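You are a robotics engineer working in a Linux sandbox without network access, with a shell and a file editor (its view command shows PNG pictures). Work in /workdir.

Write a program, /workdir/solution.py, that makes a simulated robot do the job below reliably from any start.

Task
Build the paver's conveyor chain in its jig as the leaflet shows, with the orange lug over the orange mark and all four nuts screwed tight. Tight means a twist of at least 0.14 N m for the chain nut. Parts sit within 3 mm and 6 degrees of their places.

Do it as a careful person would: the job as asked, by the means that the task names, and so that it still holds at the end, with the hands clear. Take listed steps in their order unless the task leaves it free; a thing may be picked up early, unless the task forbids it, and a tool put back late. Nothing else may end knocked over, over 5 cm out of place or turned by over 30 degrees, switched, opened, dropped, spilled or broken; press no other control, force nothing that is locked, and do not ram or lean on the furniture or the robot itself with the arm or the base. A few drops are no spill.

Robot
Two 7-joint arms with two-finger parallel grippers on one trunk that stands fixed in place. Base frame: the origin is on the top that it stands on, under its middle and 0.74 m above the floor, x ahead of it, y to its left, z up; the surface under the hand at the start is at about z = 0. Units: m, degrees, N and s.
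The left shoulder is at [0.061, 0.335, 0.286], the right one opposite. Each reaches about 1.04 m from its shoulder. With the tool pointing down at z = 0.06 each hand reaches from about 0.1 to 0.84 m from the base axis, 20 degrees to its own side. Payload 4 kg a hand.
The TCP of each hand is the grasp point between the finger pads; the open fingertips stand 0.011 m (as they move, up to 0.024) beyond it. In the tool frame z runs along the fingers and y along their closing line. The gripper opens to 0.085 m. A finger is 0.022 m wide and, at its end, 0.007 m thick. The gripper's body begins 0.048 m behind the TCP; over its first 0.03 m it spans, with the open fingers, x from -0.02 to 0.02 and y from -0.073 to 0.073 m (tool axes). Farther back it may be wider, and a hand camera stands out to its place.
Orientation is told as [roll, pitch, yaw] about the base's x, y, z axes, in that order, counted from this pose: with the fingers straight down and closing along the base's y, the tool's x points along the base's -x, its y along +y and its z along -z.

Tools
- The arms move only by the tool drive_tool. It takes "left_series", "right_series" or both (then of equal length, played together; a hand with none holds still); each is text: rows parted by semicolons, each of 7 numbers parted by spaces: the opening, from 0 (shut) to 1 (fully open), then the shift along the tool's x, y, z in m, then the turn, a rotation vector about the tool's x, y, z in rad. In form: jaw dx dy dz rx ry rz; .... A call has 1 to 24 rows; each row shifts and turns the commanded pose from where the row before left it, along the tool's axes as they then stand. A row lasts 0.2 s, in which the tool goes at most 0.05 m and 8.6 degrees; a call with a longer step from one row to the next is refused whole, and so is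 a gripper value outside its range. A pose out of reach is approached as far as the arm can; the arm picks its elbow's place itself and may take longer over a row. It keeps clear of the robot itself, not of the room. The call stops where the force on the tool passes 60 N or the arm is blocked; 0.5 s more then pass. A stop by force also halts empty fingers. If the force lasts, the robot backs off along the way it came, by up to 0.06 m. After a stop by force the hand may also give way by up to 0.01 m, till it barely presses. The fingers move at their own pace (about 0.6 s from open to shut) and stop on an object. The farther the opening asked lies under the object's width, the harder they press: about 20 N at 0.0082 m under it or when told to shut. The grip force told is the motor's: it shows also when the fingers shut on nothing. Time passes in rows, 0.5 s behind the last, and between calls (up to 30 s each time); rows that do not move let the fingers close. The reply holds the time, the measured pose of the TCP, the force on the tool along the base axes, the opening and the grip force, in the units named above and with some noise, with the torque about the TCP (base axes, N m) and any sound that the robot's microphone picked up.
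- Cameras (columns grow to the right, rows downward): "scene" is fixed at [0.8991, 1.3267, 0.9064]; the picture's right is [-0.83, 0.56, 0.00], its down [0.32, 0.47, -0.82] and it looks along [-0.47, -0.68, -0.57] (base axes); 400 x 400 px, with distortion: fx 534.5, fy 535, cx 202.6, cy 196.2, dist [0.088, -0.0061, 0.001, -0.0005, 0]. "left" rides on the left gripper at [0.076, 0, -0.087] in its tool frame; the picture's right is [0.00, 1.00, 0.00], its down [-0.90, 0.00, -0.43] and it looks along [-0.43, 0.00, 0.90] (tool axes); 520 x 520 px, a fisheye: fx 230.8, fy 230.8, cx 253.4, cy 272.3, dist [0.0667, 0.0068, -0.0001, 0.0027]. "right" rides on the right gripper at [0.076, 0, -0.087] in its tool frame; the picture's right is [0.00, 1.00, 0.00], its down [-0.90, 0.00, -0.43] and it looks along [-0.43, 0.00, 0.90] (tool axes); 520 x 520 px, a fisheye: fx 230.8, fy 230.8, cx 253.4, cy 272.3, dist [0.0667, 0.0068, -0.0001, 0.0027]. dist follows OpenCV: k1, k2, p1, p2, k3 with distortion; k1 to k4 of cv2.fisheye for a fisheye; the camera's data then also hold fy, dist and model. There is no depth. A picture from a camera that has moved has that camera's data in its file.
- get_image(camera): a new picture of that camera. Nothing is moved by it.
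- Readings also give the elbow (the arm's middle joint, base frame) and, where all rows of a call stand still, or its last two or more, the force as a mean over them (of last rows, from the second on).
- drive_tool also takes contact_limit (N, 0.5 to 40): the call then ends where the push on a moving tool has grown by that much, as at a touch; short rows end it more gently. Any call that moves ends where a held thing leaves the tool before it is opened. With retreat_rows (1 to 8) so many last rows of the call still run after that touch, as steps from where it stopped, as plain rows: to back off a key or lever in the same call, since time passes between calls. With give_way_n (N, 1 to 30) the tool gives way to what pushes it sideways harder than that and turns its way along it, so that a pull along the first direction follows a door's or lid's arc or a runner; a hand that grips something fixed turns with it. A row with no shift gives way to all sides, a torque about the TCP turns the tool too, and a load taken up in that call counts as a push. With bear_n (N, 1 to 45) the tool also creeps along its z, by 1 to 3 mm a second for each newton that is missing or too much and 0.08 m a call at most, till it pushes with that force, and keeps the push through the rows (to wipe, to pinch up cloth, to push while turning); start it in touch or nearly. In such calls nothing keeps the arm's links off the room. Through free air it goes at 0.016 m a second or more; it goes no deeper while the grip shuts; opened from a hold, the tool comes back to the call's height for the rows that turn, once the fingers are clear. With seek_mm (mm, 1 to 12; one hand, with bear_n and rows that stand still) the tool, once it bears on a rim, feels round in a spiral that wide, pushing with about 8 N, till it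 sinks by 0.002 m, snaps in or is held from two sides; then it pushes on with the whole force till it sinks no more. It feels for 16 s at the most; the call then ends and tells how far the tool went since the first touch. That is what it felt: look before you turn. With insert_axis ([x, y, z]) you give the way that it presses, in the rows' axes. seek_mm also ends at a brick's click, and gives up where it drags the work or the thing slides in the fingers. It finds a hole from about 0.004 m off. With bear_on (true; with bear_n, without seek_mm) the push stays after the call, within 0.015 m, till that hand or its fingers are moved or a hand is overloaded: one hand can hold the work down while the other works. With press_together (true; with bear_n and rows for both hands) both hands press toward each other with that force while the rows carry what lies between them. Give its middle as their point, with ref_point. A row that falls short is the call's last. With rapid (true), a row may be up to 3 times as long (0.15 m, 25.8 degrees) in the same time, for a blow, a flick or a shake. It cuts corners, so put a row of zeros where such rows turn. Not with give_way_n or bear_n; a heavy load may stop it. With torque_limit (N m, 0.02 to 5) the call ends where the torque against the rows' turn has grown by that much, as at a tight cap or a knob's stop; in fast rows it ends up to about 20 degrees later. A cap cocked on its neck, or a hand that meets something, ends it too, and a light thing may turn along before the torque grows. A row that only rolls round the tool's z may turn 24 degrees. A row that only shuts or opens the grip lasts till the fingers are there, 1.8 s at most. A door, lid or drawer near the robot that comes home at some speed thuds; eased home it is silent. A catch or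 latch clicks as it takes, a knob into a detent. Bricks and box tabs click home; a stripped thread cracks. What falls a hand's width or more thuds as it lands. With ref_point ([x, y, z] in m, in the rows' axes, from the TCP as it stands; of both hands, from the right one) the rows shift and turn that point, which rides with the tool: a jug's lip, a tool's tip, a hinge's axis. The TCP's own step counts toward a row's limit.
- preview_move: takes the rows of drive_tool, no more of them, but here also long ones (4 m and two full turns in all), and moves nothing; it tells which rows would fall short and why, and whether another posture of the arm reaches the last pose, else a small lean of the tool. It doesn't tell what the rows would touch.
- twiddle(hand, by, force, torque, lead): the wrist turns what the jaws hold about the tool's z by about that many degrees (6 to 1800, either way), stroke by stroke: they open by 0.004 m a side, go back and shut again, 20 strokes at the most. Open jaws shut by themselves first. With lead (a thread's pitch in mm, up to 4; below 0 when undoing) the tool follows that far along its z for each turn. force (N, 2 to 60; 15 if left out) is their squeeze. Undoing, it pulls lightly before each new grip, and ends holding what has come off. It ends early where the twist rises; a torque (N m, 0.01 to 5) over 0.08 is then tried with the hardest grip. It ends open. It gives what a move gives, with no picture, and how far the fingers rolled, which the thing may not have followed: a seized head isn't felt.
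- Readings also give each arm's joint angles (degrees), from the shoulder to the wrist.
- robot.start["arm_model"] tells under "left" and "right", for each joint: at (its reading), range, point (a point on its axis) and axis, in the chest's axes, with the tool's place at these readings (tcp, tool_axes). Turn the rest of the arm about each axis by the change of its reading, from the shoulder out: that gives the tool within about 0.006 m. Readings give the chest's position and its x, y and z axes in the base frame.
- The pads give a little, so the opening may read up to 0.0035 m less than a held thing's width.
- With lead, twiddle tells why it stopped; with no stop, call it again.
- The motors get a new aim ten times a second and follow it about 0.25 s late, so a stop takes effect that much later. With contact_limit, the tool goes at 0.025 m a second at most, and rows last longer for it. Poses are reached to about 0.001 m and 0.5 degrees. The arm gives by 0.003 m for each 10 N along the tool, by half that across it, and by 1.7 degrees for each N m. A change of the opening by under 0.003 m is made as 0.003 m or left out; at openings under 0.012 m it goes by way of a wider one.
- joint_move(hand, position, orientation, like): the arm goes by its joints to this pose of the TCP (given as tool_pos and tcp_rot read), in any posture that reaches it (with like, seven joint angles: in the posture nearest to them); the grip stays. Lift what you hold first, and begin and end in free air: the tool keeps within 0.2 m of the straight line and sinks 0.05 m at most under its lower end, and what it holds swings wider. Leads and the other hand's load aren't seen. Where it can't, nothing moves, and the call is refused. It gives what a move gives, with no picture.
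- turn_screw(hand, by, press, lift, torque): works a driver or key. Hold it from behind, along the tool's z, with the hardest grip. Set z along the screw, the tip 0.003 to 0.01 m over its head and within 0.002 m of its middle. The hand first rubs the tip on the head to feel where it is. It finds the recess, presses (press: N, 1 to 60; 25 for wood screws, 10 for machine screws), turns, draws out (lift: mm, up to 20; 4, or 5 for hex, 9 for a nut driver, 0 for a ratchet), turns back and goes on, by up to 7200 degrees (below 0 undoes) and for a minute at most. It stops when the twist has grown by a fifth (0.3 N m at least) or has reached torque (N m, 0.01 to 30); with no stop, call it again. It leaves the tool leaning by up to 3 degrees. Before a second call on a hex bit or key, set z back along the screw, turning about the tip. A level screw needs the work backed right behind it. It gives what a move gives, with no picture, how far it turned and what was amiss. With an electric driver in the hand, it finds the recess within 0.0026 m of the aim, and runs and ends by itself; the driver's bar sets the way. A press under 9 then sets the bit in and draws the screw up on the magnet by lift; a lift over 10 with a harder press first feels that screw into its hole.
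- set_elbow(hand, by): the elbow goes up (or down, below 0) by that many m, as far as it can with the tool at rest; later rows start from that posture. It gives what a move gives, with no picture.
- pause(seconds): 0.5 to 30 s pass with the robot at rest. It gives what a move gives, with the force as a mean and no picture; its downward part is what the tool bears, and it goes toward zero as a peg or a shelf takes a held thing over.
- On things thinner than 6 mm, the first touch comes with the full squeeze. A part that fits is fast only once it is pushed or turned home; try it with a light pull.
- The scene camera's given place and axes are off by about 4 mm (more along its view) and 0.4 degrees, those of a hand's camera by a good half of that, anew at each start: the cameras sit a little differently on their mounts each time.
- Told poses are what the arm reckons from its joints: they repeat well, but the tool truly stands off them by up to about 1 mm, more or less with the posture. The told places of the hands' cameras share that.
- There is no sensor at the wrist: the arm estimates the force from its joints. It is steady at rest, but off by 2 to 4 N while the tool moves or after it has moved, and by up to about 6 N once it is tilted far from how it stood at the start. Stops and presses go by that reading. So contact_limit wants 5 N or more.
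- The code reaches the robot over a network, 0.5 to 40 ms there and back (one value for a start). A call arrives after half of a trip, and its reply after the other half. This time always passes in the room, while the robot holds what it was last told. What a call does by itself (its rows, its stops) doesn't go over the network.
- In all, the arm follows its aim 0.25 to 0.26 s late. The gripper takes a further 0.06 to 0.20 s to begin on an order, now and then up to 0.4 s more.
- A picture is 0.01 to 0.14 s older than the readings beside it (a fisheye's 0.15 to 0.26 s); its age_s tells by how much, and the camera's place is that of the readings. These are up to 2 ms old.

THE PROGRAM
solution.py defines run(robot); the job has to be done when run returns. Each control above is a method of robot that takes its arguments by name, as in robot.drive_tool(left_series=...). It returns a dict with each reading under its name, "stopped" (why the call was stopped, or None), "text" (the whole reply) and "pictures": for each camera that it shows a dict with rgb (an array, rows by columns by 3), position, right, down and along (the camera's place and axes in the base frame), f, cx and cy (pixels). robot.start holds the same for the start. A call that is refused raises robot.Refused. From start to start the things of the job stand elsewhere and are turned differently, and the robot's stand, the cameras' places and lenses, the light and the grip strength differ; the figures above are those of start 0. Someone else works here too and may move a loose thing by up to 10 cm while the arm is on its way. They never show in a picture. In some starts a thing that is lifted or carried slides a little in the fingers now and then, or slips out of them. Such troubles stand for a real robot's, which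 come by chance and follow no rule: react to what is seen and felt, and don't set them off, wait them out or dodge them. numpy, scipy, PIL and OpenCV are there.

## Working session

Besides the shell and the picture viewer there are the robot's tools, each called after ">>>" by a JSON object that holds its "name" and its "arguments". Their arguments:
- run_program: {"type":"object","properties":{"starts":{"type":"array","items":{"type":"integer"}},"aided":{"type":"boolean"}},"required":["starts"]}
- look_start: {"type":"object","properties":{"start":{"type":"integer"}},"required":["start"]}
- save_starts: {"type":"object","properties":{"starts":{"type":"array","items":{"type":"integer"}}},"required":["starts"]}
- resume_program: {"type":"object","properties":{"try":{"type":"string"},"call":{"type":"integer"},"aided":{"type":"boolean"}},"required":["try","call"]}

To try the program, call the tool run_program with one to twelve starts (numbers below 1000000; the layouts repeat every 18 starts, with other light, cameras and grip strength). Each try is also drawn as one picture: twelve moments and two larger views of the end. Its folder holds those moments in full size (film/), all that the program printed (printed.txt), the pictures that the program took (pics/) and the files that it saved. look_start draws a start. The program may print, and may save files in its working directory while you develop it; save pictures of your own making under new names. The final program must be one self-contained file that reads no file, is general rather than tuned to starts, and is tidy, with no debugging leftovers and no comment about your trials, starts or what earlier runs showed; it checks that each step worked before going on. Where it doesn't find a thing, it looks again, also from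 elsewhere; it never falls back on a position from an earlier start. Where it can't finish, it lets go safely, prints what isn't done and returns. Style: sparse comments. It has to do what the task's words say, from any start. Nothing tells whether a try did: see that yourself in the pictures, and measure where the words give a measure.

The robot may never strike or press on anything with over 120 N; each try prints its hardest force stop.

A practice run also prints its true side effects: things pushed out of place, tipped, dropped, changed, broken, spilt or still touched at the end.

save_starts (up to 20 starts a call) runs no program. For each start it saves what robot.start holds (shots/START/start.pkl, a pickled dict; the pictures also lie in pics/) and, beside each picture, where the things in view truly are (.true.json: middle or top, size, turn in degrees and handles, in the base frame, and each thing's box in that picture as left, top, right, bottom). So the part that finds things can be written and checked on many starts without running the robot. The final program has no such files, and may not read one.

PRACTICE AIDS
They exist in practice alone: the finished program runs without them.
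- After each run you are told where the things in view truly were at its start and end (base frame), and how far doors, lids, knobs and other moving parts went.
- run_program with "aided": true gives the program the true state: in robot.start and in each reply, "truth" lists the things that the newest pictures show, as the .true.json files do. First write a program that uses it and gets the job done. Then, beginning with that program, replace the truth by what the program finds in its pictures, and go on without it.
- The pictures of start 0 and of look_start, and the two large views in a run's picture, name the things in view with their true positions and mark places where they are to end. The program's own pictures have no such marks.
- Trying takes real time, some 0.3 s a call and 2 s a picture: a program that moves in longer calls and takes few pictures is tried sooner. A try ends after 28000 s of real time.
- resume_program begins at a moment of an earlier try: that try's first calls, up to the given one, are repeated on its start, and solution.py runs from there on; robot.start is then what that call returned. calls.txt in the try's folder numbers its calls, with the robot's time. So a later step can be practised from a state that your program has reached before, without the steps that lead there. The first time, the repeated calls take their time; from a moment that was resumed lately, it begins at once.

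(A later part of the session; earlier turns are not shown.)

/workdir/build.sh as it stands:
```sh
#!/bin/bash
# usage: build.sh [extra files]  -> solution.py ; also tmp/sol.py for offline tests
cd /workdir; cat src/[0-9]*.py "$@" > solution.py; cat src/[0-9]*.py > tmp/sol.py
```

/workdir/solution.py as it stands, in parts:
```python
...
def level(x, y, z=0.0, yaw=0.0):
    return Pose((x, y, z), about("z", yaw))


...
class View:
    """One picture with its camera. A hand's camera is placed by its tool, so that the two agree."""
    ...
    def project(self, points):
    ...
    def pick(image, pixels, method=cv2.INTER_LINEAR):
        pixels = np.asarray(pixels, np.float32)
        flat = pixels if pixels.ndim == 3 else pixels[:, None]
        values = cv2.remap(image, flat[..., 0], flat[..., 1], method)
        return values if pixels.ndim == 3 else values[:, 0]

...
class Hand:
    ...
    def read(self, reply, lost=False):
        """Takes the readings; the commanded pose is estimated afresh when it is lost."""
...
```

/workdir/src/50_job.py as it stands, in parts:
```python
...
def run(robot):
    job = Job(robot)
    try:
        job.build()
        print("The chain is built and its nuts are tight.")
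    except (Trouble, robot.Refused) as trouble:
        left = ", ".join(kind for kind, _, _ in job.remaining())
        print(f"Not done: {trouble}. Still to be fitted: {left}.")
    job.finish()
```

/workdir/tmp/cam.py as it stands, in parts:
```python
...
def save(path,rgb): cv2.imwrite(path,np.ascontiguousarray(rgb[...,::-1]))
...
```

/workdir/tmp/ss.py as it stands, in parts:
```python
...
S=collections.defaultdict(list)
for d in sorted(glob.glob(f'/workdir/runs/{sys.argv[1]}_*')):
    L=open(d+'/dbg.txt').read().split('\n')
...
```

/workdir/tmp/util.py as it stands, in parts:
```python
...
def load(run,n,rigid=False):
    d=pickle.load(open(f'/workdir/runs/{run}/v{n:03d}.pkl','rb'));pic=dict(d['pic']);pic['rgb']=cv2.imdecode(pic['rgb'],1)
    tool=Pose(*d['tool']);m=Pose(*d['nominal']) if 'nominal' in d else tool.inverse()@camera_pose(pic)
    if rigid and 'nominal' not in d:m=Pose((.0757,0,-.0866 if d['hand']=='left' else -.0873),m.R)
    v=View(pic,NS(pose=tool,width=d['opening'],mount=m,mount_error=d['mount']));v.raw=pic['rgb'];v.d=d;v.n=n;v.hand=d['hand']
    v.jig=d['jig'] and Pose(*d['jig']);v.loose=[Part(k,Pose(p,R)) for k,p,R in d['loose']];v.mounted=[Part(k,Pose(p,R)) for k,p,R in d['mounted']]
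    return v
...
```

```bash
cd /workdir && python - <<'E'
p='src/50_job.py';s=open(p).read()
s=s.replace('''    except (Trouble, robot.Refused) as trouble:
        left =''','''    except Exception as trouble:
        left =''')
open(p,'w').write(s)
E
./build.sh && cp solution.py bak/solution_v8.py && tail -14 solution.py && python -c "import ast;ast.parse(open('solution.py').read())" && grep -c "open(" solution.py
```

```text
                return
            except (Trouble, self.robot.Refused) as trouble:
                print(f"Trying again: {trouble}.")


def run(robot):
    job = Job(robot)
    try:
        job.build()
        print("The chain is built and its nuts are tight.")
    except Exception as trouble:
        left = ", ".join(kind for kind, _, _ in job.remaining())
        print(f"Not done: {trouble}. Still to be fitted: {left}.")
    job.finish()
0
```

>>> {"name": "run_program", "arguments": {"starts": [100,101,102,103,104,105,106,107,108,109,110,111]}}

```text
start 100: the program ran to its end; ended at 1430 s after 561 calls; force stops 0; side effects: none; picture: runs/024_start100/film.png
truly, at the start (base frame, m): pin link middle [0.573, 0.576, 0.032], turned -98.0 degrees; pin link middle [0.608, 0.437, 0.032], turned -99.0 degrees; bushed link middle [0.253, 0.471, 0.019], turned -122.0 degrees; inner side bar middle [0.225, 0.283, 0.016], turned -44.0 degrees; bushed link middle [0.326, 0.402, 0.019], turned -104.0 degrees; inner side bar middle [0.185, 0.241, 0.016], turned -45.0 degrees; bushed link middle [0.433, 0.492, 0.019], turned -34.0 degrees; inner side bar middle [0.138, 0.194, 0.016], turned -45.0 degrees; chain roller middle [0.209, -0.05, 0.013], turned -104.0 degrees; chain roller middle [0.319, 0.053, 0.013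], turned 37.0 degrees; chain roller middle [0.049, 0.228, 0.013], turned -50.0 degrees; chain roller middle [0.162, 0.04, 0.013], turned 43.0 degrees; chain roller middle [0.276, -0.083, 0.013], turned 132.0 degrees; chain roller middle [0.084, -0.082, 0.013], turned -36.0 degrees; outer side bar middle [0.091, 0.148, 0.016], turned -45.0 degrees; slat lug bar middle [0.036, 0.094, 0.016], turned -47.0 degrees
truly, at the end (base frame, m): pin link middle [0.305, 0.171, 0.042], turned -136.0 degrees; pin link middle [0.395, 0.261, 0.042], turned -136.0 degrees; bushed link middle [0.26, 0.126, 0.035], turned 45.0 degrees; inner side bar middle [0.439, 0.305, 0.05], turned 46.0 degrees; bushed link middle [0.44, 0.305, 0.035], turned -134.0 degrees; inner side bar middle [0.26, 0.126, 0.05], turned 45.0 degrees; bushed link middle [0.35, 0.216, 0.035], turned 45.0 degrees; inner side bar middle [0.35, 0.216, 0.05], turned 45.0 degrees; chain roller middle [0.328, 0.193, 0.035], turned 15.0 degrees; chain roller middle [0.238, 0.104, 0.035], turned 39.0 degrees; chain roller middle [0.373, 0.239, 0.035], turned 159.0 degrees; chain roller middle [0.462, 0.328, 0.035], turned -120.0 degrees; chain roller middle [0.283, 0.149, 0.035], turned 115.0 degrees; outer side bar middle [0.305, 0.17, 0.057], turned -136.0 degrees; slat lug bar middle [0.387, 0.268, 0.057], turned -135.0 degrees; chain nut middle [0.328, 0.193, 0.065], turned -133.0 degrees
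The chain is built and its nuts are tight.

start 101: the program ran to its end; ended at 1685 s after 735 calls; force stops 0; side effects: none; picture: runs/024_start101/film.png
truly, at the start (base frame, m): pin link middle [0.483, 0.563, 0.032], turned -44.0 degrees; pin link middle [0.276, 0.466, 0.032], turned -140.0 degrees; bushed link middle [0.656, 0.314, 0.019], turned 86.0 degrees; inner side bar middle [0.231, 0.288, 0.016], turned -45.0 degrees; bushed link middle [0.303, 0.362, 0.019], turned -67.0 degrees; inner side bar middle [0.184, 0.241, 0.016], turned -45.0 degrees; bushed link middle [0.589, 0.595, 0.019], turned -176.0 degrees; inner side bar middle [0.138, 0.195, 0.016], turned -45.0 degrees; chain roller middle [0.377, 0.109, 0.013], turned -106.0 degrees; chain roller middle [0.241, -0.099, 0.013], turned -46.0 degrees; chain roller middle [0.129, -0.074, 0.013], turned -131.0 degrees; chain roller middle [0.213, -0.038, 0.013], turned 36.0 degrees; chain roller middle [0.471, 0.173, 0.013], turned 75.0 degrees; chain roller middle [0.287, -0.019, 0.013], turned -138.0 degrees; outer side bar middle [0.091, 0.148, 0.016], turned -45.0 degrees; slat lug bar middle [0.037, 0.093, 0.016], turned -45.0 degrees
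truly, at the end (base frame, m): pin link middle [0.395, 0.261, 0.042], turned -136.0 degrees; pin link middle [0.305, 0.171, 0.042], turned -135.0 degrees; bushed link middle [0.26, 0.126, 0.035], turned 45.0 degrees; inner side bar middle [0.44, 0.305, 0.05], turned 45.0 degrees; bushed link middle [0.44, 0.305, 0.035], turned -135.0 degrees; inner side bar middle [0.26, 0.126, 0.05], turned 45.0 degrees; bushed link middle [0.35, 0.216, 0.035], turned -135.0 degrees; inner side bar middle [0.35, 0.216, 0.05], turned 45.0 degrees; chain roller middle [0.417, 0.282, 0.035], turned -29.0 degrees; chain roller middle [0.283, 0.148, 0.035], turned 70.0 degrees; chain roller middle [0.462, 0.327, 0.035], turned -7.0 degrees; chain roller middle [0.328, 0.194, 0.035], turned 144.0 degrees; chain roller middle [0.373, 0.238, 0.035], turned 136.0 degrees; chain roller middle [0.238, 0.103, 0.035], turned 164.0 degrees; outer side bar middle [0.305, 0.171, 0.057], turned -135.0 degrees; slat lug bar middle [0.387, 0.268, 0.057], turned 44.0 degrees
Trying again: the left arm was stopped on its way: stopped in row 5 (left hand): the held thing left the tool; the commanded pose is now the measured one.
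Trying again: the bushed link may not have gone home.
Trying again: the bushed link has moved.
Trying again: the left arm was stopped on its way: stopped in row 12 (left hand): the held thing left the tool; the commanded pose is now the measured one.
Trying again: lifting the lug bar was stopped (stopped in row 3 (left hand): the held thing left the tool; the commanded pose is now the measured one).
Trying again: the left arm was stopped on its way: stopped in row 9 (left hand): the held thing left the tool; the commanded pose is now the measured one.
The chain is built and its nuts are tight.

start 102: the program ran to its end; ended at 1444 s after 590 calls; force stops 0; side effects: none; picture: runs/024_start102/film.png
truly, at the start (base frame, m): pin link middle [0.542, 0.458, 0.032], turned 68.0 degrees; pin link middle [0.447, 0.666, 0.032], turned -126.0 degrees; bushed link middle [0.21, 0.427, 0.019], turned 18.0 degrees; inner side bar middle [0.231, 0.288, 0.016], turned -45.0 degrees; bushed link middle [0.478, 0.562, 0.019], turned 87.0 degrees; inner side bar middle [0.184, 0.241, 0.016], turned -45.0 degrees; bushed link middle [0.685, 0.317, 0.019], turned 44.0 degrees; inner side bar middle [0.131, 0.188, 0.016], turned -45.0 degrees; chain roller middle [0.326, 0.036, 0.013], turned 164.0 degrees; chain roller middle [0.202, -0.073, 0.013], turned -111.0 degrees; chain roller middle [0.416, 0.172, 0.013], turned -136.0 degrees; chain roller middle [0.257, -0.215, 0.013], turned -11.0 degrees; chain roller middle [0.408, 0.1, 0.013], turned -122.0 degrees; chain roller middle [0.063, -0.054, 0.013], turned 113.0 degrees; outer side bar middle [0.093, 0.15, 0.016], turned -45.0 degrees; slat lug bar middle [0.037, 0.093, 0.016], turned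 -45.0 degrees
truly, at the end (base frame, m): pin link middle [0.395, 0.261, 0.042], turned 45.0 degrees; pin link middle [0.305, 0.171, 0.042], turned -136.0 degrees; bushed link middle [0.26, 0.126, 0.035], turned 45.0 degrees; inner side bar middle [0.439, 0.305, 0.05], turned 45.0 degrees; bushed link middle [0.439, 0.305, 0.035], turned 45.0 degrees; inner side bar middle [0.35, 0.216, 0.05], turned 45.0 degrees; bushed link middle [0.35, 0.216, 0.035], turned 46.0 degrees; inner side bar middle [0.26, 0.126, 0.05], turned -135.0 degrees; chain roller middle [0.328, 0.193, 0.035], turned -140.0 degrees; chain roller middle [0.462, 0.328, 0.035], turned 7.0 degrees; chain roller middle [0.372, 0.238, 0.035], turned -48.0 degrees; chain roller middle [0.417, 0.283, 0.035], turned 109.0 degrees; chain roller middle [0.283, 0.148, 0.035], turned 156.0 degrees; chain roller middle [0.237, 0.103, 0.035], turned 68.0 degrees; outer side bar middle [0.305, 0.171, 0.057], turned -135.0 degrees; slat lug bar middle [0.387, 0.268, 0.057], turned -135.0 degrees
Trying again: the roller is not in the fingers.
The chain is built and its nuts are tight.

start 103: the program ran to its end; ended at 1686 s after 700 calls; force stops 0; side effects: none; picture: runs/024_start103/film.png
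truly, at the start (base frame, m): pin link middle [0.501, 0.588, 0.032], turned 132.0 degrees; pin link middle [0.48, 0.189, 0.032], turned 39.0 degrees; bushed link middle [0.237, 0.422, 0.019], turned -171.0 degrees; inner side bar middle [0.231, 0.288, 0.016], turned -45.0 degrees; bushed link middle [0.603, 0.387, 0.019], turned -35.0 degrees; inner side bar middle [0.184, 0.241, 0.016], turned -45.0 degrees; bushed link middle [0.471, 0.481, 0.019], turned -10.0 degrees; inner side bar middle [0.135, 0.191, 0.016], turned -43.0 degrees; chain roller middle [0.201, 0.018, 0.013], turned -30.0 degrees; chain roller middle [0.318, -0.044, 0.013], turned -88.0 degrees; chain roller middle [0.133, 0.038, 0.013], turned -87.0 degrees; chain roller middle [0.293, 0.049, 0.013], turned 118.0 degrees; chain roller middle [0.178, -0.04, 0.013], turned -144.0 degrees; outer side bar middle [0.091, 0.148, 0.016], turned -45.0 degrees; slat lug bar middle [0.037, 0.093, 0.016], turned -45.0 degrees; chain nut middle [0.573, 0.305, 0.005], turned 175.0 degrees
truly, at the end (base frame, m): pin link middle [0.395, 0.261, 0.042], turned 44.0 degrees; pin link middle [0.304, 0.171, 0.042], turned 45.0 degrees; bushed link middle [0.26, 0.126, 0.035], turned -135.0 degrees; inner side bar middle [0.44, 0.306, 0.05], turned 45.0 degrees; bushed link middle [0.44, 0.305, 0.035], turned 45.0 degrees; inner side bar middle [0.26, 0.126, 0.05], turned 45.0 degrees; bushed link middle [0.35, 0.216, 0.035], turned 45.0 degrees; inner side bar middle [0.35, 0.215, 0.05], turned 46.0 degrees; chain roller middle [0.237, 0.103, 0.035], turned 4.0 degrees; chain roller middle [0.282, 0.149, 0.035], turned 88.0 degrees; chain roller middle [0.327, 0.194, 0.035], turned -24.0 degrees; chain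 roller middle [0.417, 0.283, 0.035], turned -157.0 degrees; chain roller middle [0.462, 0.328, 0.035], turned -26.0 degrees; outer side bar middle [0.305, 0.171, 0.057], turned -135.0 degrees; slat lug bar middle [0.387, 0.269, 0.057], turned -135.0 degrees; chain nut middle [0.282, 0.148, 0.065], turned 92.0 degrees
Trying again: the bushed link is not in the fingers.
Trying again: the left arm was stopped on its way: stopped in row 3 (left hand): the held thing left the tool; the commanded pose is now the measured one.
Trying again: the left arm was stopped on its way: stopped in row 3 (left hand): the held thing left the tool; the commanded pose is now the measured one.
Trying again: the left arm was stopped on its way: stopped in row 11 (left hand): the held thing left the tool; the commanded pose is now the measured one.
Trying again: lifting the inner bar was stopped (stopped in row 3 (right hand): the held thing left the tool; the commanded pose is now the measured one).
The chain is built and its nuts are tight.

start 104: the program ran to its end; ended at 1417 s after 573 calls; force stops 0; side effects: none; picture: runs/024_start104/film.png
truly, at the start (base frame, m): pin link middle [0.477, 0.447, 0.032], turned -51.0 degrees; pin link middle [0.718, 0.347, 0.032], turned -169.0 degrees; bushed link middle [0.391, 0.425, 0.019], turned -24.0 degrees; inner side bar middle [0.231, 0.288, 0.016], turned -45.0 degrees; bushed link middle [0.465, 0.634, 0.019], turned -103.0 degrees; inner side bar middle [0.192, 0.247, 0.016], turned -46.0 degrees; bushed link middle [0.184, 0.436, 0.019], turned 137.0 degrees; inner side bar middle [0.146, 0.188, 0.016], turned -44.0 degrees; chain roller middle [0.287, -0.107, 0.013], turned 102.0 degrees;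 chain roller middle [0.186, -0.026, 0.013], turned -79.0 degrees; chain roller middle [0.31, 0.032, 0.013], turned -153.0 degrees; chain roller middle [0.123, 0.039, 0.013], turned -76.0 degrees; chain roller middle [0.413, 0.126, 0.013], turned -28.0 degrees; chain roller middle [0.272, -0.027, 0.013], turned -90.0 degrees; outer side bar middle [0.091, 0.148, 0.016], turned -45.0 degrees; slat lug bar middle [0.037, 0.093, 0.016], turned -45.0 degrees
truly, at the end (base frame, m): pin link middle [0.394, 0.261, 0.042], turned -135.0 degrees; pin link middle [0.306, 0.171, 0.042], turned 45.0 degrees; bushed link middle [0.44, 0.305, 0.035], turned 46.0 degrees; inner side bar middle [0.351, 0.216, 0.05], turned 46.0 degrees; bushed link middle [0.35, 0.216, 0.035], turned -134.0 degrees; inner side bar middle [0.261, 0.126, 0.05], turned 44.0 degrees; bushed link middle [0.261, 0.126, 0.035], turned -136.0 degrees; inner side bar middle [0.44, 0.305, 0.05], turned 46.0 degrees; chain roller middle [0.328, 0.193, 0.035], turned -157.0 degrees; chain roller middle [0.284, 0.148, 0.035], turned -66.0 degrees; chain roller middle [0.238, 0.104, 0.035], turned -170.0 degrees; chain roller middle [0.462, 0.329, 0.035], turned 17.0 degrees; outer side bar middle [0.306, 0.171, 0.057], turned -135.0 degrees; slat lug bar middle [0.387, 0.268, 0.057], turned -135.0 degrees; chain nut middle [0.328, 0.193, 0.065], turned 164.0 degrees; chain nut middle [0.283, 0.148, 0.065], turned 151.0 degrees
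Trying again: the pin link has moved.
The chain is built and its nuts are tight.

start 105: the program ran to its end; ended at 1556 s after 655 calls; force stops 0; side effects: none; picture: runs/024_start105/film.png
truly, at the start (base frame, m): pin link middle [0.522, 0.419, 0.032], turned -80.0 degrees; pin link middle [0.475, 0.555, 0.032], turned 106.0 degrees; bushed link middle [0.203, 0.447, 0.019], turned -69.0 degrees; inner side bar middle [0.231, 0.288, 0.016], turned -45.0 degrees; bushed link middle [0.317, 0.409, 0.019], turned 54.0 degrees; inner side bar middle [0.182, 0.239, 0.016], turned -43.0 degrees; bushed link middle [0.633, 0.549, 0.019], turned 155.0 degrees; inner side bar middle [0.138, 0.194, 0.016], turned -45.0 degrees; chain roller middle [0.102, -0.094, 0.013], turned 105.0 degrees; chain roller middle [0.405, 0.131, 0.013], turned 71.0 degrees; chain roller middle [0.0, 0.185, 0.013], turned 97.0 degrees; chain roller middle [0.367, 0.058, 0.013], turned 175.0 degrees; chain roller middle [0.189, -0.019, 0.013], turned -37.0 degrees; chain roller middle [0.24, -0.076, 0.013], turned -64.0 degrees; outer side bar middle [0.091, 0.148, 0.016], turned -45.0 degrees; slat lug bar middle [0.037, 0.093, 0.016], turned -45.0 degrees
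truly, at the end (base frame, m): pin link middle [0.395, 0.261, 0.042], turned -135.0 degrees; pin link middle [0.306, 0.171, 0.042], turned 45.0 degrees; bushed link middle [0.26, 0.126, 0.035], turned -135.0 degrees; inner side bar middle [0.44, 0.305, 0.05], turned 45.0 degrees; bushed link middle [0.35, 0.216, 0.035], turned 45.0 degrees; inner side bar middle [0.261, 0.126, 0.05], turned -136.0 degrees; bushed link middle [0.44, 0.305, 0.035], turned -135.0 degrees; inner side bar middle [0.351, 0.215, 0.05], turned 45.0 degrees; chain roller middle [0.462, 0.328, 0.035], turned 150.0 degrees; chain roller middle [0.237, 0.103, 0.035], turned 109.0 degrees; chain roller middle [0.283, 0.148, 0.035], turned -111.0 degrees; chain roller middle [0.328, 0.193, 0.035], turned 70.0 degrees; chain roller middle [0.418, 0.283, 0.035], turned 43.0 degrees; outer side bar middle [0.306, 0.171, 0.057], turned -135.0 degrees; slat lug bar middle [0.387, 0.268, 0.057], turned -135.0 degrees; chain nut middle [0.418, 0.283, 0.065], turned 79.0 degrees
Trying again: the pin link has moved.
Trying again: the bushed link may not have gone home.
Trying again: the left arm was stopped on its way: stopped in row 10 (left hand): the held thing left the tool; the commanded pose is now the measured one.
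Trying again: the inner bar is not in the fingers.
Trying again: the nut has moved.
Trying again: the nut has slid in the fingers.
The chain is built and its nuts are tight.

start 106: the program ran to its end; ended at 1387 s after 554 calls; force stops 0; side effects: none; picture: runs/024_start106/film.png
truly, at the start (base frame, m): pin link middle [0.637, 0.368, 0.032], turned 1.0 degrees; pin link middle [0.512, 0.544, 0.032], turned -51.0 degrees; bushed link middle [0.342, 0.482, 0.019], turned -118.0 degrees; inner side bar middle [0.235, 0.307, 0.016], turned -48.0 degrees; bushed link middle [0.313, 0.362, 0.019], turned 137.0 degrees; inner side bar middle [0.202, 0.241, 0.016], turned -45.0 degrees; bushed link middle [0.471, 0.442, 0.019], turned 152.0 degrees; inner side bar middle [0.138, 0.177, 0.016], turned -46.0 degrees; chain roller middle [0.173, -0.028, 0.013], turned 22.0 degrees; chain roller middle [0.053, -0.119, 0.013], turned -117.0 degrees; chain roller middle [0.394, 0.087, 0.013], turned -80.0 degrees; chain roller middle [0.121, 0.018, 0.013], turned 16.0 degrees; chain roller middle [0.3, 0.02, 0.013], turned -127.0 degrees; chain roller middle [0.212, -0.153, 0.013], turned -40.0 degrees; outer side bar middle [0.088, 0.144, 0.016], turned -43.0 degrees; slat lug bar middle [0.037, 0.093, 0.016], turned -45.0 degrees
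truly, at the end (base frame, m): pin link middle [0.305, 0.171, 0.042], turned -136.0 degrees; pin link middle [0.395, 0.26, 0.042], turned -135.0 degrees; bushed link middle [0.35, 0.215, 0.035], turned -135.0 degrees; inner side bar middle [0.35, 0.215, 0.05], turned 45.0 degrees; bushed link middle [0.26, 0.126, 0.035], turned 45.0 degrees; inner side bar middle [0.44, 0.305, 0.05], turned 45.0 degrees; bushed link middle [0.44, 0.305, 0.035], turned -135.0 degrees; inner side bar middle [0.26, 0.126, 0.05], turned 45.0 degrees; chain roller middle [0.462, 0.328, 0.035], turned 139.0 degrees; chain roller middle [0.372, 0.238, 0.035], turned 17.0 degrees; chain roller middle [0.283, 0.149, 0.035], turned -19.0 degrees; chain roller middle [0.237, 0.104, 0.035], turned -76.0 degrees; chain roller middle [0.328, 0.192, 0.035], turned -35.0 degrees; chain roller middle [0.417, 0.282, 0.035], turned 77.0 degrees; outer side bar middle [0.305, 0.171, 0.057], turned 44.0 degrees; slat lug bar middle [0.387, 0.268, 0.057], turned -135.0 degrees
The chain is built and its nuts are tight.

start 107: the program ran to its end; ended at 1888 s after 815 calls; force stops 0; side effects: none; picture: runs/024_start107/film.png
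truly, at the start (base frame, m): pin link middle [0.462, 0.44, 0.032], turned -173.0 degrees; pin link middle [0.684, 0.449, 0.032], turned -60.0 degrees; bushed link middle [0.259, 0.479, 0.019], turned 130.0 degrees; inner side bar middle [0.231, 0.288, 0.016], turned -45.0 degrees; bushed link middle [0.333, 0.379, 0.019], turned -157.0 degrees; inner side bar middle [0.184, 0.241, 0.016], turned -45.0 degrees; bushed link middle [0.187, 0.41, 0.019], turned 17.0 degrees; inner side bar middle [0.138, 0.195, 0.016], turned -45.0 degrees; chain roller middle [0.206, -0.083, 0.013], turned -21.0 degrees; chain roller middle [0.141, -0.028, 0.013], turned 148.0 degrees; chain roller middle [0.355, -0.098, 0.013], turned -16.0 degrees; chain roller middle [0.127, -0.145, 0.013], turned -174.0 degrees; chain roller middle [0.459, 0.167, 0.013], turned -45.0 degrees; chain roller middle [0.01, 0.232, 0.013], turned -119.0 degrees; outer side bar middle [0.091, 0.148, 0.016], turned -45.0 degrees; slat lug bar middle [0.037, 0.093, 0.016], turned -45.0 degrees
truly, at the end (base frame, m): pin link middle [0.304, 0.171, 0.042], turned 45.0 degrees; pin link middle [0.394, 0.261, 0.042], turned -135.0 degrees; bushed link middle [0.44, 0.305, 0.035], turned -136.0 degrees; inner side bar middle [0.44, 0.305, 0.05], turned 44.0 degrees; bushed link middle [0.35, 0.216, 0.035], turned -135.0 degrees; inner side bar middle [0.26, 0.127, 0.05], turned 45.0 degrees; bushed link middle [0.26, 0.126, 0.035], turned -135.0 degrees; inner side bar middle [0.35, 0.216, 0.05], turned 45.0 degrees; chain roller middle [0.328, 0.194, 0.035], turned -108.0 degrees; chain roller middle [0.283, 0.149, 0.035], turned 100.0 degrees; chain roller middle [0.417, 0.283, 0.035], turned -53.0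 degrees; chain roller middle [0.462, 0.327, 0.035], turned 20.0 degrees; chain roller middle [0.238, 0.104, 0.035], turned 96.0 degrees; outer side bar middle [0.305, 0.171, 0.057], turned 45.0 degrees; slat lug bar middle [0.387, 0.269, 0.057], turned 44.0 degrees; chain nut middle [0.327, 0.194, 0.065], turned -134.0 degrees
Trying again: the bushed link has moved.
Trying again: the left arm was stopped on its way: stopped in row 10 (left hand): the held thing left the tool; the commanded pose is now the measured one.
Trying again: the right arm was stopped on its way: stopped in row 10 (right hand): the held thing left the tool; the commanded pose is now the measured one.
Trying again: the left arm was stopped on its way: stopped in row 4 (left hand): the held thing left the tool; the commanded pose is now the measured one.
Trying again: the left arm was stopped on its way: stopped in row 7 (left hand): the held thing left the tool; the commanded pose is now the measured one.
The chain is built and its nuts are tight.

start 108: the program ran to its end; ended at 1476 s after 603 calls; force stops 0; side effects: none; picture: runs/024_start108/film.png
truly, at the start (base frame, m): pin link middle [0.56, 0.402, 0.032], turned 119.0 degrees; pin link middle [0.615, 0.535, 0.032], turned -86.0 degrees; bushed link middle [0.369, 0.089, 0.019], turned 22.0 degrees; inner side bar middle [0.251, 0.291, 0.016], turned -42.0 degrees; bushed link middle [0.27, 0.552, 0.019], turned 42.0 degrees; inner side bar middle [0.184, 0.241, 0.016], turned -45.0 degrees; bushed link middle [0.332, 0.413, 0.019], turned 152.0 degrees; inner side bar middle [0.138, 0.195, 0.016], turned -45.0 degrees; chain roller middle [0.001, 0.213, 0.013], turned 45.0 degrees; chain roller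 middle [0.129, 0.001, 0.013], turned 19.0 degrees; chain roller middle [0.298, 0.021, 0.013], turned -134.0 degrees; chain roller middle [0.2, -0.187, 0.013], turned 131.0 degrees; chain roller middle [0.201, -0.078, 0.013], turned -173.0 degrees; chain roller middle [0.175, 0.037, 0.013], turned -49.0 degrees; outer side bar middle [0.091, 0.148, 0.016], turned -45.0 degrees; slat lug bar middle [0.037, 0.093, 0.016], turned -45.0 degrees
truly, at the end (base frame, m): pin link middle [0.305, 0.171, 0.042], turned 44.0 degrees; pin link middle [0.394, 0.261, 0.042], turned -135.0 degrees; bushed link middle [0.26, 0.126, 0.035], turned -135.0 degrees; inner side bar middle [0.44, 0.305, 0.05], turned 45.0 degrees; bushed link middle [0.35, 0.216, 0.035], turned 46.0 degrees; inner side bar middle [0.26, 0.127, 0.05], turned 45.0 degrees; bushed link middle [0.44, 0.305, 0.035], turned -135.0 degrees; inner side bar middle [0.35, 0.215, 0.05], turned 46.0 degrees; chain roller middle [0.237, 0.104, 0.035], turned -30.0 degrees; chain roller middle [0.282, 0.149, 0.035], turned 94.0 degrees; chain roller middle [0.462, 0.328, 0.035], turned -107.0 degrees; chain roller middle [0.327, 0.193, 0.035], turned 91.0 degrees; outer side bar middle [0.305, 0.171, 0.057], turned -135.0 degrees; slat lug bar middle [0.387, 0.269, 0.057], turned -135.0 degrees; chain nut middle [0.417, 0.283, 0.065], turned 16.0 degrees; chain nut middle [0.372, 0.238, 0.065], turned -178.0 degrees
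Trying again: the lug bar is not in the fingers.
The chain is built and its nuts are tight.

start 109: the program ran to its end; ended at 1489 s after 600 calls; force stops 0; side effects: none; picture: runs/024_start109/film.png
truly, at the start (base frame, m): pin link middle [0.558, 0.299, 0.032], turned -122.0 degrees; pin link middle [0.497, 0.478, 0.032], turned 52.0 degrees; bushed link middle [0.401, 0.518, 0.019], turned 12.0 degrees; inner side bar middle [0.231, 0.288, 0.016], turned -45.0 degrees; bushed link middle [0.327, 0.425, 0.019], turned -61.0 degrees; inner side bar middle [0.185, 0.241, 0.016], turned -45.0 degrees; bushed link middle [0.669, 0.507, 0.019], turned -8.0 degrees; inner side bar middle [0.138, 0.194, 0.016], turned -45.0 degrees; chain roller middle [0.139, 0.065, 0.013], turned -64.0 degrees; chain roller middle [0.129, -0.03, 0.013], turned -55.0 degrees; chain roller middle [0.281, -0.196, 0.013], turned 84.0 degrees; chain roller middle [0.292, 0.02, 0.013], turned 77.0 degrees; chain roller middle [0.153, -0.131, 0.013], turned 99.0 degrees; chain roller middle [0.234, -0.105, 0.013], turned 134.0 degrees; outer side bar middle [0.091, 0.148, 0.016], turned -45.0 degrees; slat lug bar middle [0.037, 0.093, 0.016], turned -45.0 degrees
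truly, at the end (base frame, m): pin link middle [0.395, 0.26, 0.042], turned -135.0 degrees; pin link middle [0.305, 0.171, 0.042], turned 45.0 degrees; bushed link middle [0.35, 0.216, 0.035], turned 45.0 degrees; inner side bar middle [0.44, 0.305, 0.05], turned 46.0 degrees; bushed link middle [0.26, 0.126, 0.035], turned -134.0 degrees; inner side bar middle [0.26, 0.126, 0.05], turned 45.0 degrees; bushed link middle [0.44, 0.305, 0.035], turned 46.0 degrees; inner side bar middle [0.35, 0.216, 0.05], turned 45.0 degrees; chain roller middle [0.282, 0.149, 0.035], turned 69.0 degrees; chain roller middle [0.238, 0.103, 0.035], turned 165.0 degrees; chain roller middle [0.373, 0.238, 0.035], turned -158.0 degrees; chain roller middle [0.327, 0.193, 0.035], turned 169.0 degrees; chain roller middle [0.462, 0.328, 0.035], turned -140.0 degrees; chain roller middle [0.417, 0.283, 0.035], turned -118.0 degrees; outer side bar middle [0.305, 0.171, 0.057], turned -135.0 degrees; slat lug bar middle [0.387, 0.268, 0.057], turned -135.0 degrees
Trying again: the roller is not in the fingers.
The chain is built and its nuts are tight.

start 110: the program ran to its end; ended at 1443 s after 568 calls; force stops 0; side effects: none; picture: runs/024_start110/film.png
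truly, at the start (base frame, m): pin link middle [0.357, 0.557, 0.032], turned -127.0 degrees; pin link middle [0.338, 0.364, 0.032], turned 14.0 degrees; bushed link middle [0.234, 0.432, 0.019], turned 57.0 degrees; inner side bar middle [0.231, 0.288, 0.016], turned -45.0 degrees; bushed link middle [0.606, 0.498, 0.019], turned 136.0 degrees; inner side bar middle [0.185, 0.241, 0.016], turned -45.0 degrees; bushed link middle [0.466, 0.179, 0.019], turned 43.0 degrees; inner side bar middle [0.131, 0.187, 0.016], turned -44.0 degrees; chain roller middle [0.11, 0.027, 0.013], turned -119.0 degrees; chain roller middle [0.327, 0.045, 0.013], turned -11.0 degrees; chain roller middle [0.19, -0.033, 0.013], turned -124.0 degrees; chain roller middle [0.397, 0.127, 0.013], turned 41.0 degrees; chain roller middle [0.076, -0.089, 0.013], turned -55.0 degrees; chain roller middle [0.365, -0.077, 0.013], turned 138.0 degrees; outer side bar middle [0.091, 0.148, 0.016], turned -45.0 degrees; slat lug bar middle [0.037, 0.093, 0.016], turned -45.0 degrees
truly, at the end (base frame, m): pin link middle [0.395, 0.261, 0.042], turned -136.0 degrees; pin link middle [0.305, 0.171, 0.042], turned 45.0 degrees; bushed link middle [0.26, 0.126, 0.035], turned -135.0 degrees; inner side bar middle [0.44, 0.305, 0.05], turned 45.0 degrees; bushed link middle [0.35, 0.216, 0.035], turned -135.0 degrees; inner side bar middle [0.35, 0.215, 0.05], turned 45.0 degrees; bushed link middle [0.439, 0.305, 0.035], turned 45.0 degrees; inner side bar middle [0.26, 0.126, 0.05], turned -135.0 degrees; chain roller middle [0.237, 0.104, 0.035], turned 134.0 degrees; chain roller middle [0.372, 0.238, 0.035], turned 76.0 degrees; chain roller middle [0.417, 0.282, 0.035], turned -6.0 degrees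; chain roller middle [0.462, 0.328, 0.035], turned 116.0 degrees; chain roller middle [0.327, 0.193, 0.035], turned 95.0 degrees; chain roller middle [0.283, 0.149, 0.035], turned -72.0 degrees; outer side bar middle [0.305, 0.171, 0.057], turned -136.0 degrees; slat lug bar middle [0.387, 0.269, 0.057], turned -136.0 degrees
The chain is built and its nuts are tight.

start 111: the program ran to its end; ended at 1400 s after 553 calls; force stops 0; side effects: none; picture: runs/024_start111/film.png
truly, at the start (base frame, m): pin link middle [0.413, 0.624, 0.032], turned 74.0 degrees; pin link middle [0.721, 0.364, 0.032], turned 74.0 degrees; bushed link middle [0.286, 0.383, 0.019], turned -65.0 degrees; inner side bar middle [0.231, 0.288, 0.016], turned -45.0 degrees; bushed link middle [0.566, 0.486, 0.019], turned -114.0 degrees; inner side bar middle [0.197, 0.237, 0.016], turned -46.0 degrees; bushed link middle [0.286, 0.525, 0.019], turned 131.0 degrees; inner side bar middle [0.122, 0.193, 0.016], turned -45.0 degrees; chain roller middle [0.328, 0.052, 0.013], turned -73.0 degrees; chain roller middle [0.273, -0.02, 0.013], turned 22.0 degrees; chain roller middle [0.47, 0.228, 0.013], turned 132.0 degrees; chain roller middle [0.116, -0.038, 0.013], turned -130.0 degrees; chain roller middle [0.249, -0.104, 0.013], turned -95.0 degrees; chain roller middle [0.095, 0.021, 0.013], turned -111.0 degrees; outer side bar middle [0.095, 0.136, 0.016], turned -47.0 degrees; slat lug bar middle [0.037, 0.093, 0.016], turned -45.0 degrees
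truly, at the end (base frame, m): pin link middle [0.305, 0.171, 0.042], turned 45.0 degrees; pin link middle [0.395, 0.26, 0.042], turned 44.0 degrees; bushed link middle [0.26, 0.126, 0.035], turned -135.0 degrees; inner side bar middle [0.35, 0.216, 0.05], turned 45.0 degrees; bushed link middle [0.35, 0.216, 0.035], turned -135.0 degrees; inner side bar middle [0.44, 0.305, 0.05], turned 45.0 degrees; bushed link middle [0.44, 0.305, 0.035], turned -135.0 degrees; inner side bar middle [0.26, 0.127, 0.05], turned 45.0 degrees; chain roller middle [0.372, 0.238, 0.035], turned 19.0 degrees; chain roller middle [0.417, 0.283, 0.035], turned 124.0 degrees; chain roller middle [0.462, 0.327, 0.035], turned -137.0 degrees; chain roller middle [0.283, 0.149, 0.035], turned -44.0 degrees; chain roller middle [0.327, 0.193, 0.035], turned 12.0 degrees; chain roller middle [0.238, 0.104, 0.035], turned 126.0 degrees; outer side bar middle [0.305, 0.171, 0.057], turned -135.0 degrees; slat lug bar middle [0.387, 0.268, 0.057], turned -136.0 degrees
The chain is built and its nuts are tight.
```

```bash
cd /workdir/runs/024_start101 && ls . film && ls pics | tail -6 && tail -5 calls.txt | cut -c1-260 && grep -n twiddle calls.txt | cut -c1-300 | head -12; head -c 1500 printed.txt; python -c "
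from PIL import Image;import glob
for f in sorted(glob.glob('film/*'))[-3:]+['film.png']:print(f,Image.open(f).size)"
```

```text
.:
calls.txt
film
film.png
pics
printed.txt
solution.py

film:
00_0s.png
01_35s.png
02_86s.png
03_142s.png
04_200s.png
05_320s.png
06_468s.png
07_731s.png
08_858s.png
09_1084s.png
10_1423s.png
11_1685s.png
785_left.json
785_left.png
789_left.json
789_left.png
793_left.json
793_left.png
731 1670.4 s drive_tool
732 1671.1 s drive_tool
733 1671.1 s get_image
734 1681.6 s preview_move
735 1685.4 s drive_tool
639:639 959.0 s twiddle
641:641 1029.5 s twiddle
643:643 1067.7 s twiddle
664:664 1154.4 s twiddle
666:666 1225.0 s twiddle
668:668 1263.1 s twiddle
688:688 1351.0 s twiddle
690:690 1421.9 s twiddle
692:692 1460.8 s twiddle
712:712 1546.5 s twiddle
714:714 1616.9 s twiddle
716:716 1655.4 s twiddle
Trying again: the left arm was stopped on its way: stopped in row 5 (left hand): the held thing left the tool; the commanded pose is now the measured one.
Trying again: the bushed link may not have gone home.
Trying again: the bushed link has moved.
Trying again: the left arm was stopped on its way: stopped in row 12 (left hand): the held thing left the tool; the commanded pose is now the measured one.
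Trying again: lifting the lug bar was stopped (stopped in row 3 (left hand): the held thing left the tool; the commanded pose is now the measured one).
Trying again: the left arm was stopped on its way: stopped in row 9 (left hand): the held thing left the tool; the commanded pose is now the measured one.
The chain is built and its nuts are tight.
film/09_1084s.png (640, 400)
film/10_1423s.png (640, 400)
film/11_1685s.png (640, 400)
film.png (1280, 1000)
```

View /workdir/runs/024_start101/film.png

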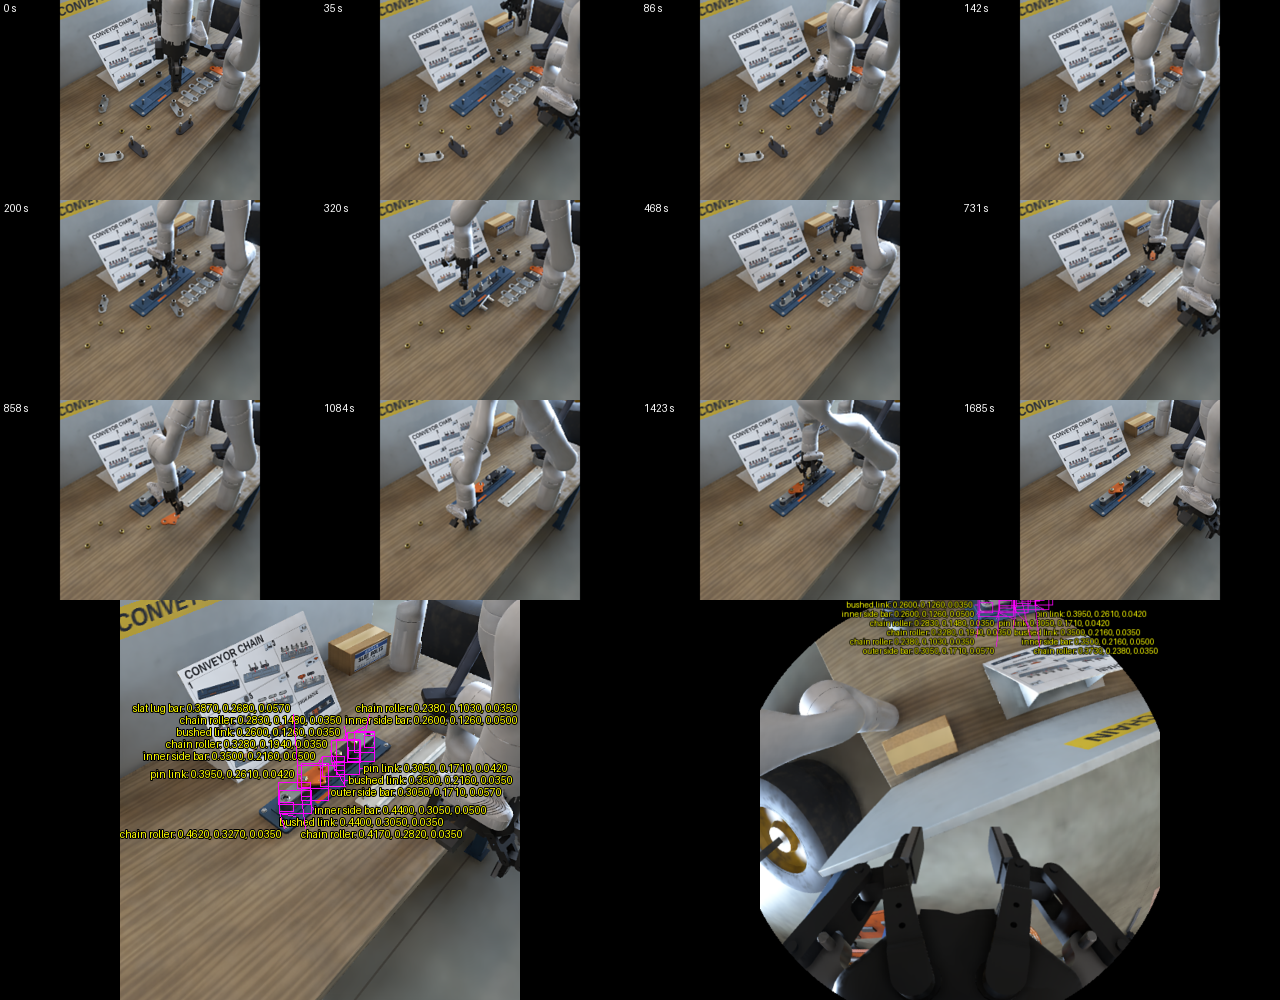

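```bash
cd /workdir/tmp && cat > endp.py <<'E'
from util import *
import glob,json,os
from PIL import Image
jig=level(.35,.2157,0,45);tiles=[]
for d in sorted(glob.glob(f'/workdir/runs/{sys.argv[1]}_*')):
    fs=sorted(glob.glob(d+'/pics/*.json'),key=lambda f:int(os.path.basename(f).split('_')[0]))[-3:]
    row=[]
    for f in (fs[0],fs[2]):
        pic=json.load(open(f));pic['rgb']=np.array(Image.open(f[:-4]+'png').convert('RGB'));v=View(pic)
        U,V=np.meshgrid(np.linspace(-.2,.2,640),np.linspace(.075,-.055,208))
        im=View.pick(pic['rgb'],v.project(jig(np.dstack([U,V,0*U+.055]))),cv2.INTER_CUBIC)
        im=np.ascontiguousarray(np.clip(im*(130/np.mean(im)),0,255).astype(np.uint8));cv2.putText(im,os.path.basename(d)[4:],(4,14),0,.5,(255,255,0),1);row.append(im)
    tiles.append(np.hstack(row))
for k in range(0,len(tiles),6):Image.fromarray(np.vstack(tiles[k:k+6])).save(f'/workdir/tmp/e{k//6}.png')
E
python endp.py 024; for d in ../runs/024_*; do echo -n "$(basename $d) twiddles $(grep -c twiddle $d/calls.txt) "; cmp -s $d/solution.py ../solution.py && echo -n same; echo " left-tool $(grep -c 'left the tool' $d/printed.txt) not-in-fingers $(grep -c 'not in the fingers' $d/printed.txt) other $(grep 'Trying' $d/printed.txt | grep -vc 'left the tool\|not in the fingers')"; done
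```

```text
024_start100 twiddles 12 same left-tool 0 not-in-fingers 0 other 0
024_start101 twiddles 12 same left-tool 4 not-in-fingers 0 other 2
024_start102 twiddles 12 same left-tool 0 not-in-fingers 1 other 0
024_start103 twiddles 12 same left-tool 4 not-in-fingers 1 other 0
024_start104 twiddles 12 same left-tool 0 not-in-fingers 0 other 1
024_start105 twiddles 12 same left-tool 1 not-in-fingers 1 other 4
024_start106 twiddles 12 same left-tool 0 not-in-fingers 0 other 0
024_start107 twiddles 12 same left-tool 4 not-in-fingers 0 other 1
024_start108 twiddles 12 same left-tool 0 not-in-fingers 1 other 0
024_start109 twiddles 12 same left-tool 0 not-in-fingers 1 other 0
024_start110 twiddles 12 same left-tool 0 not-in-fingers 0 other 0
024_start111 twiddles 12 same left-tool 0 not-in-fingers 0 other 0
```

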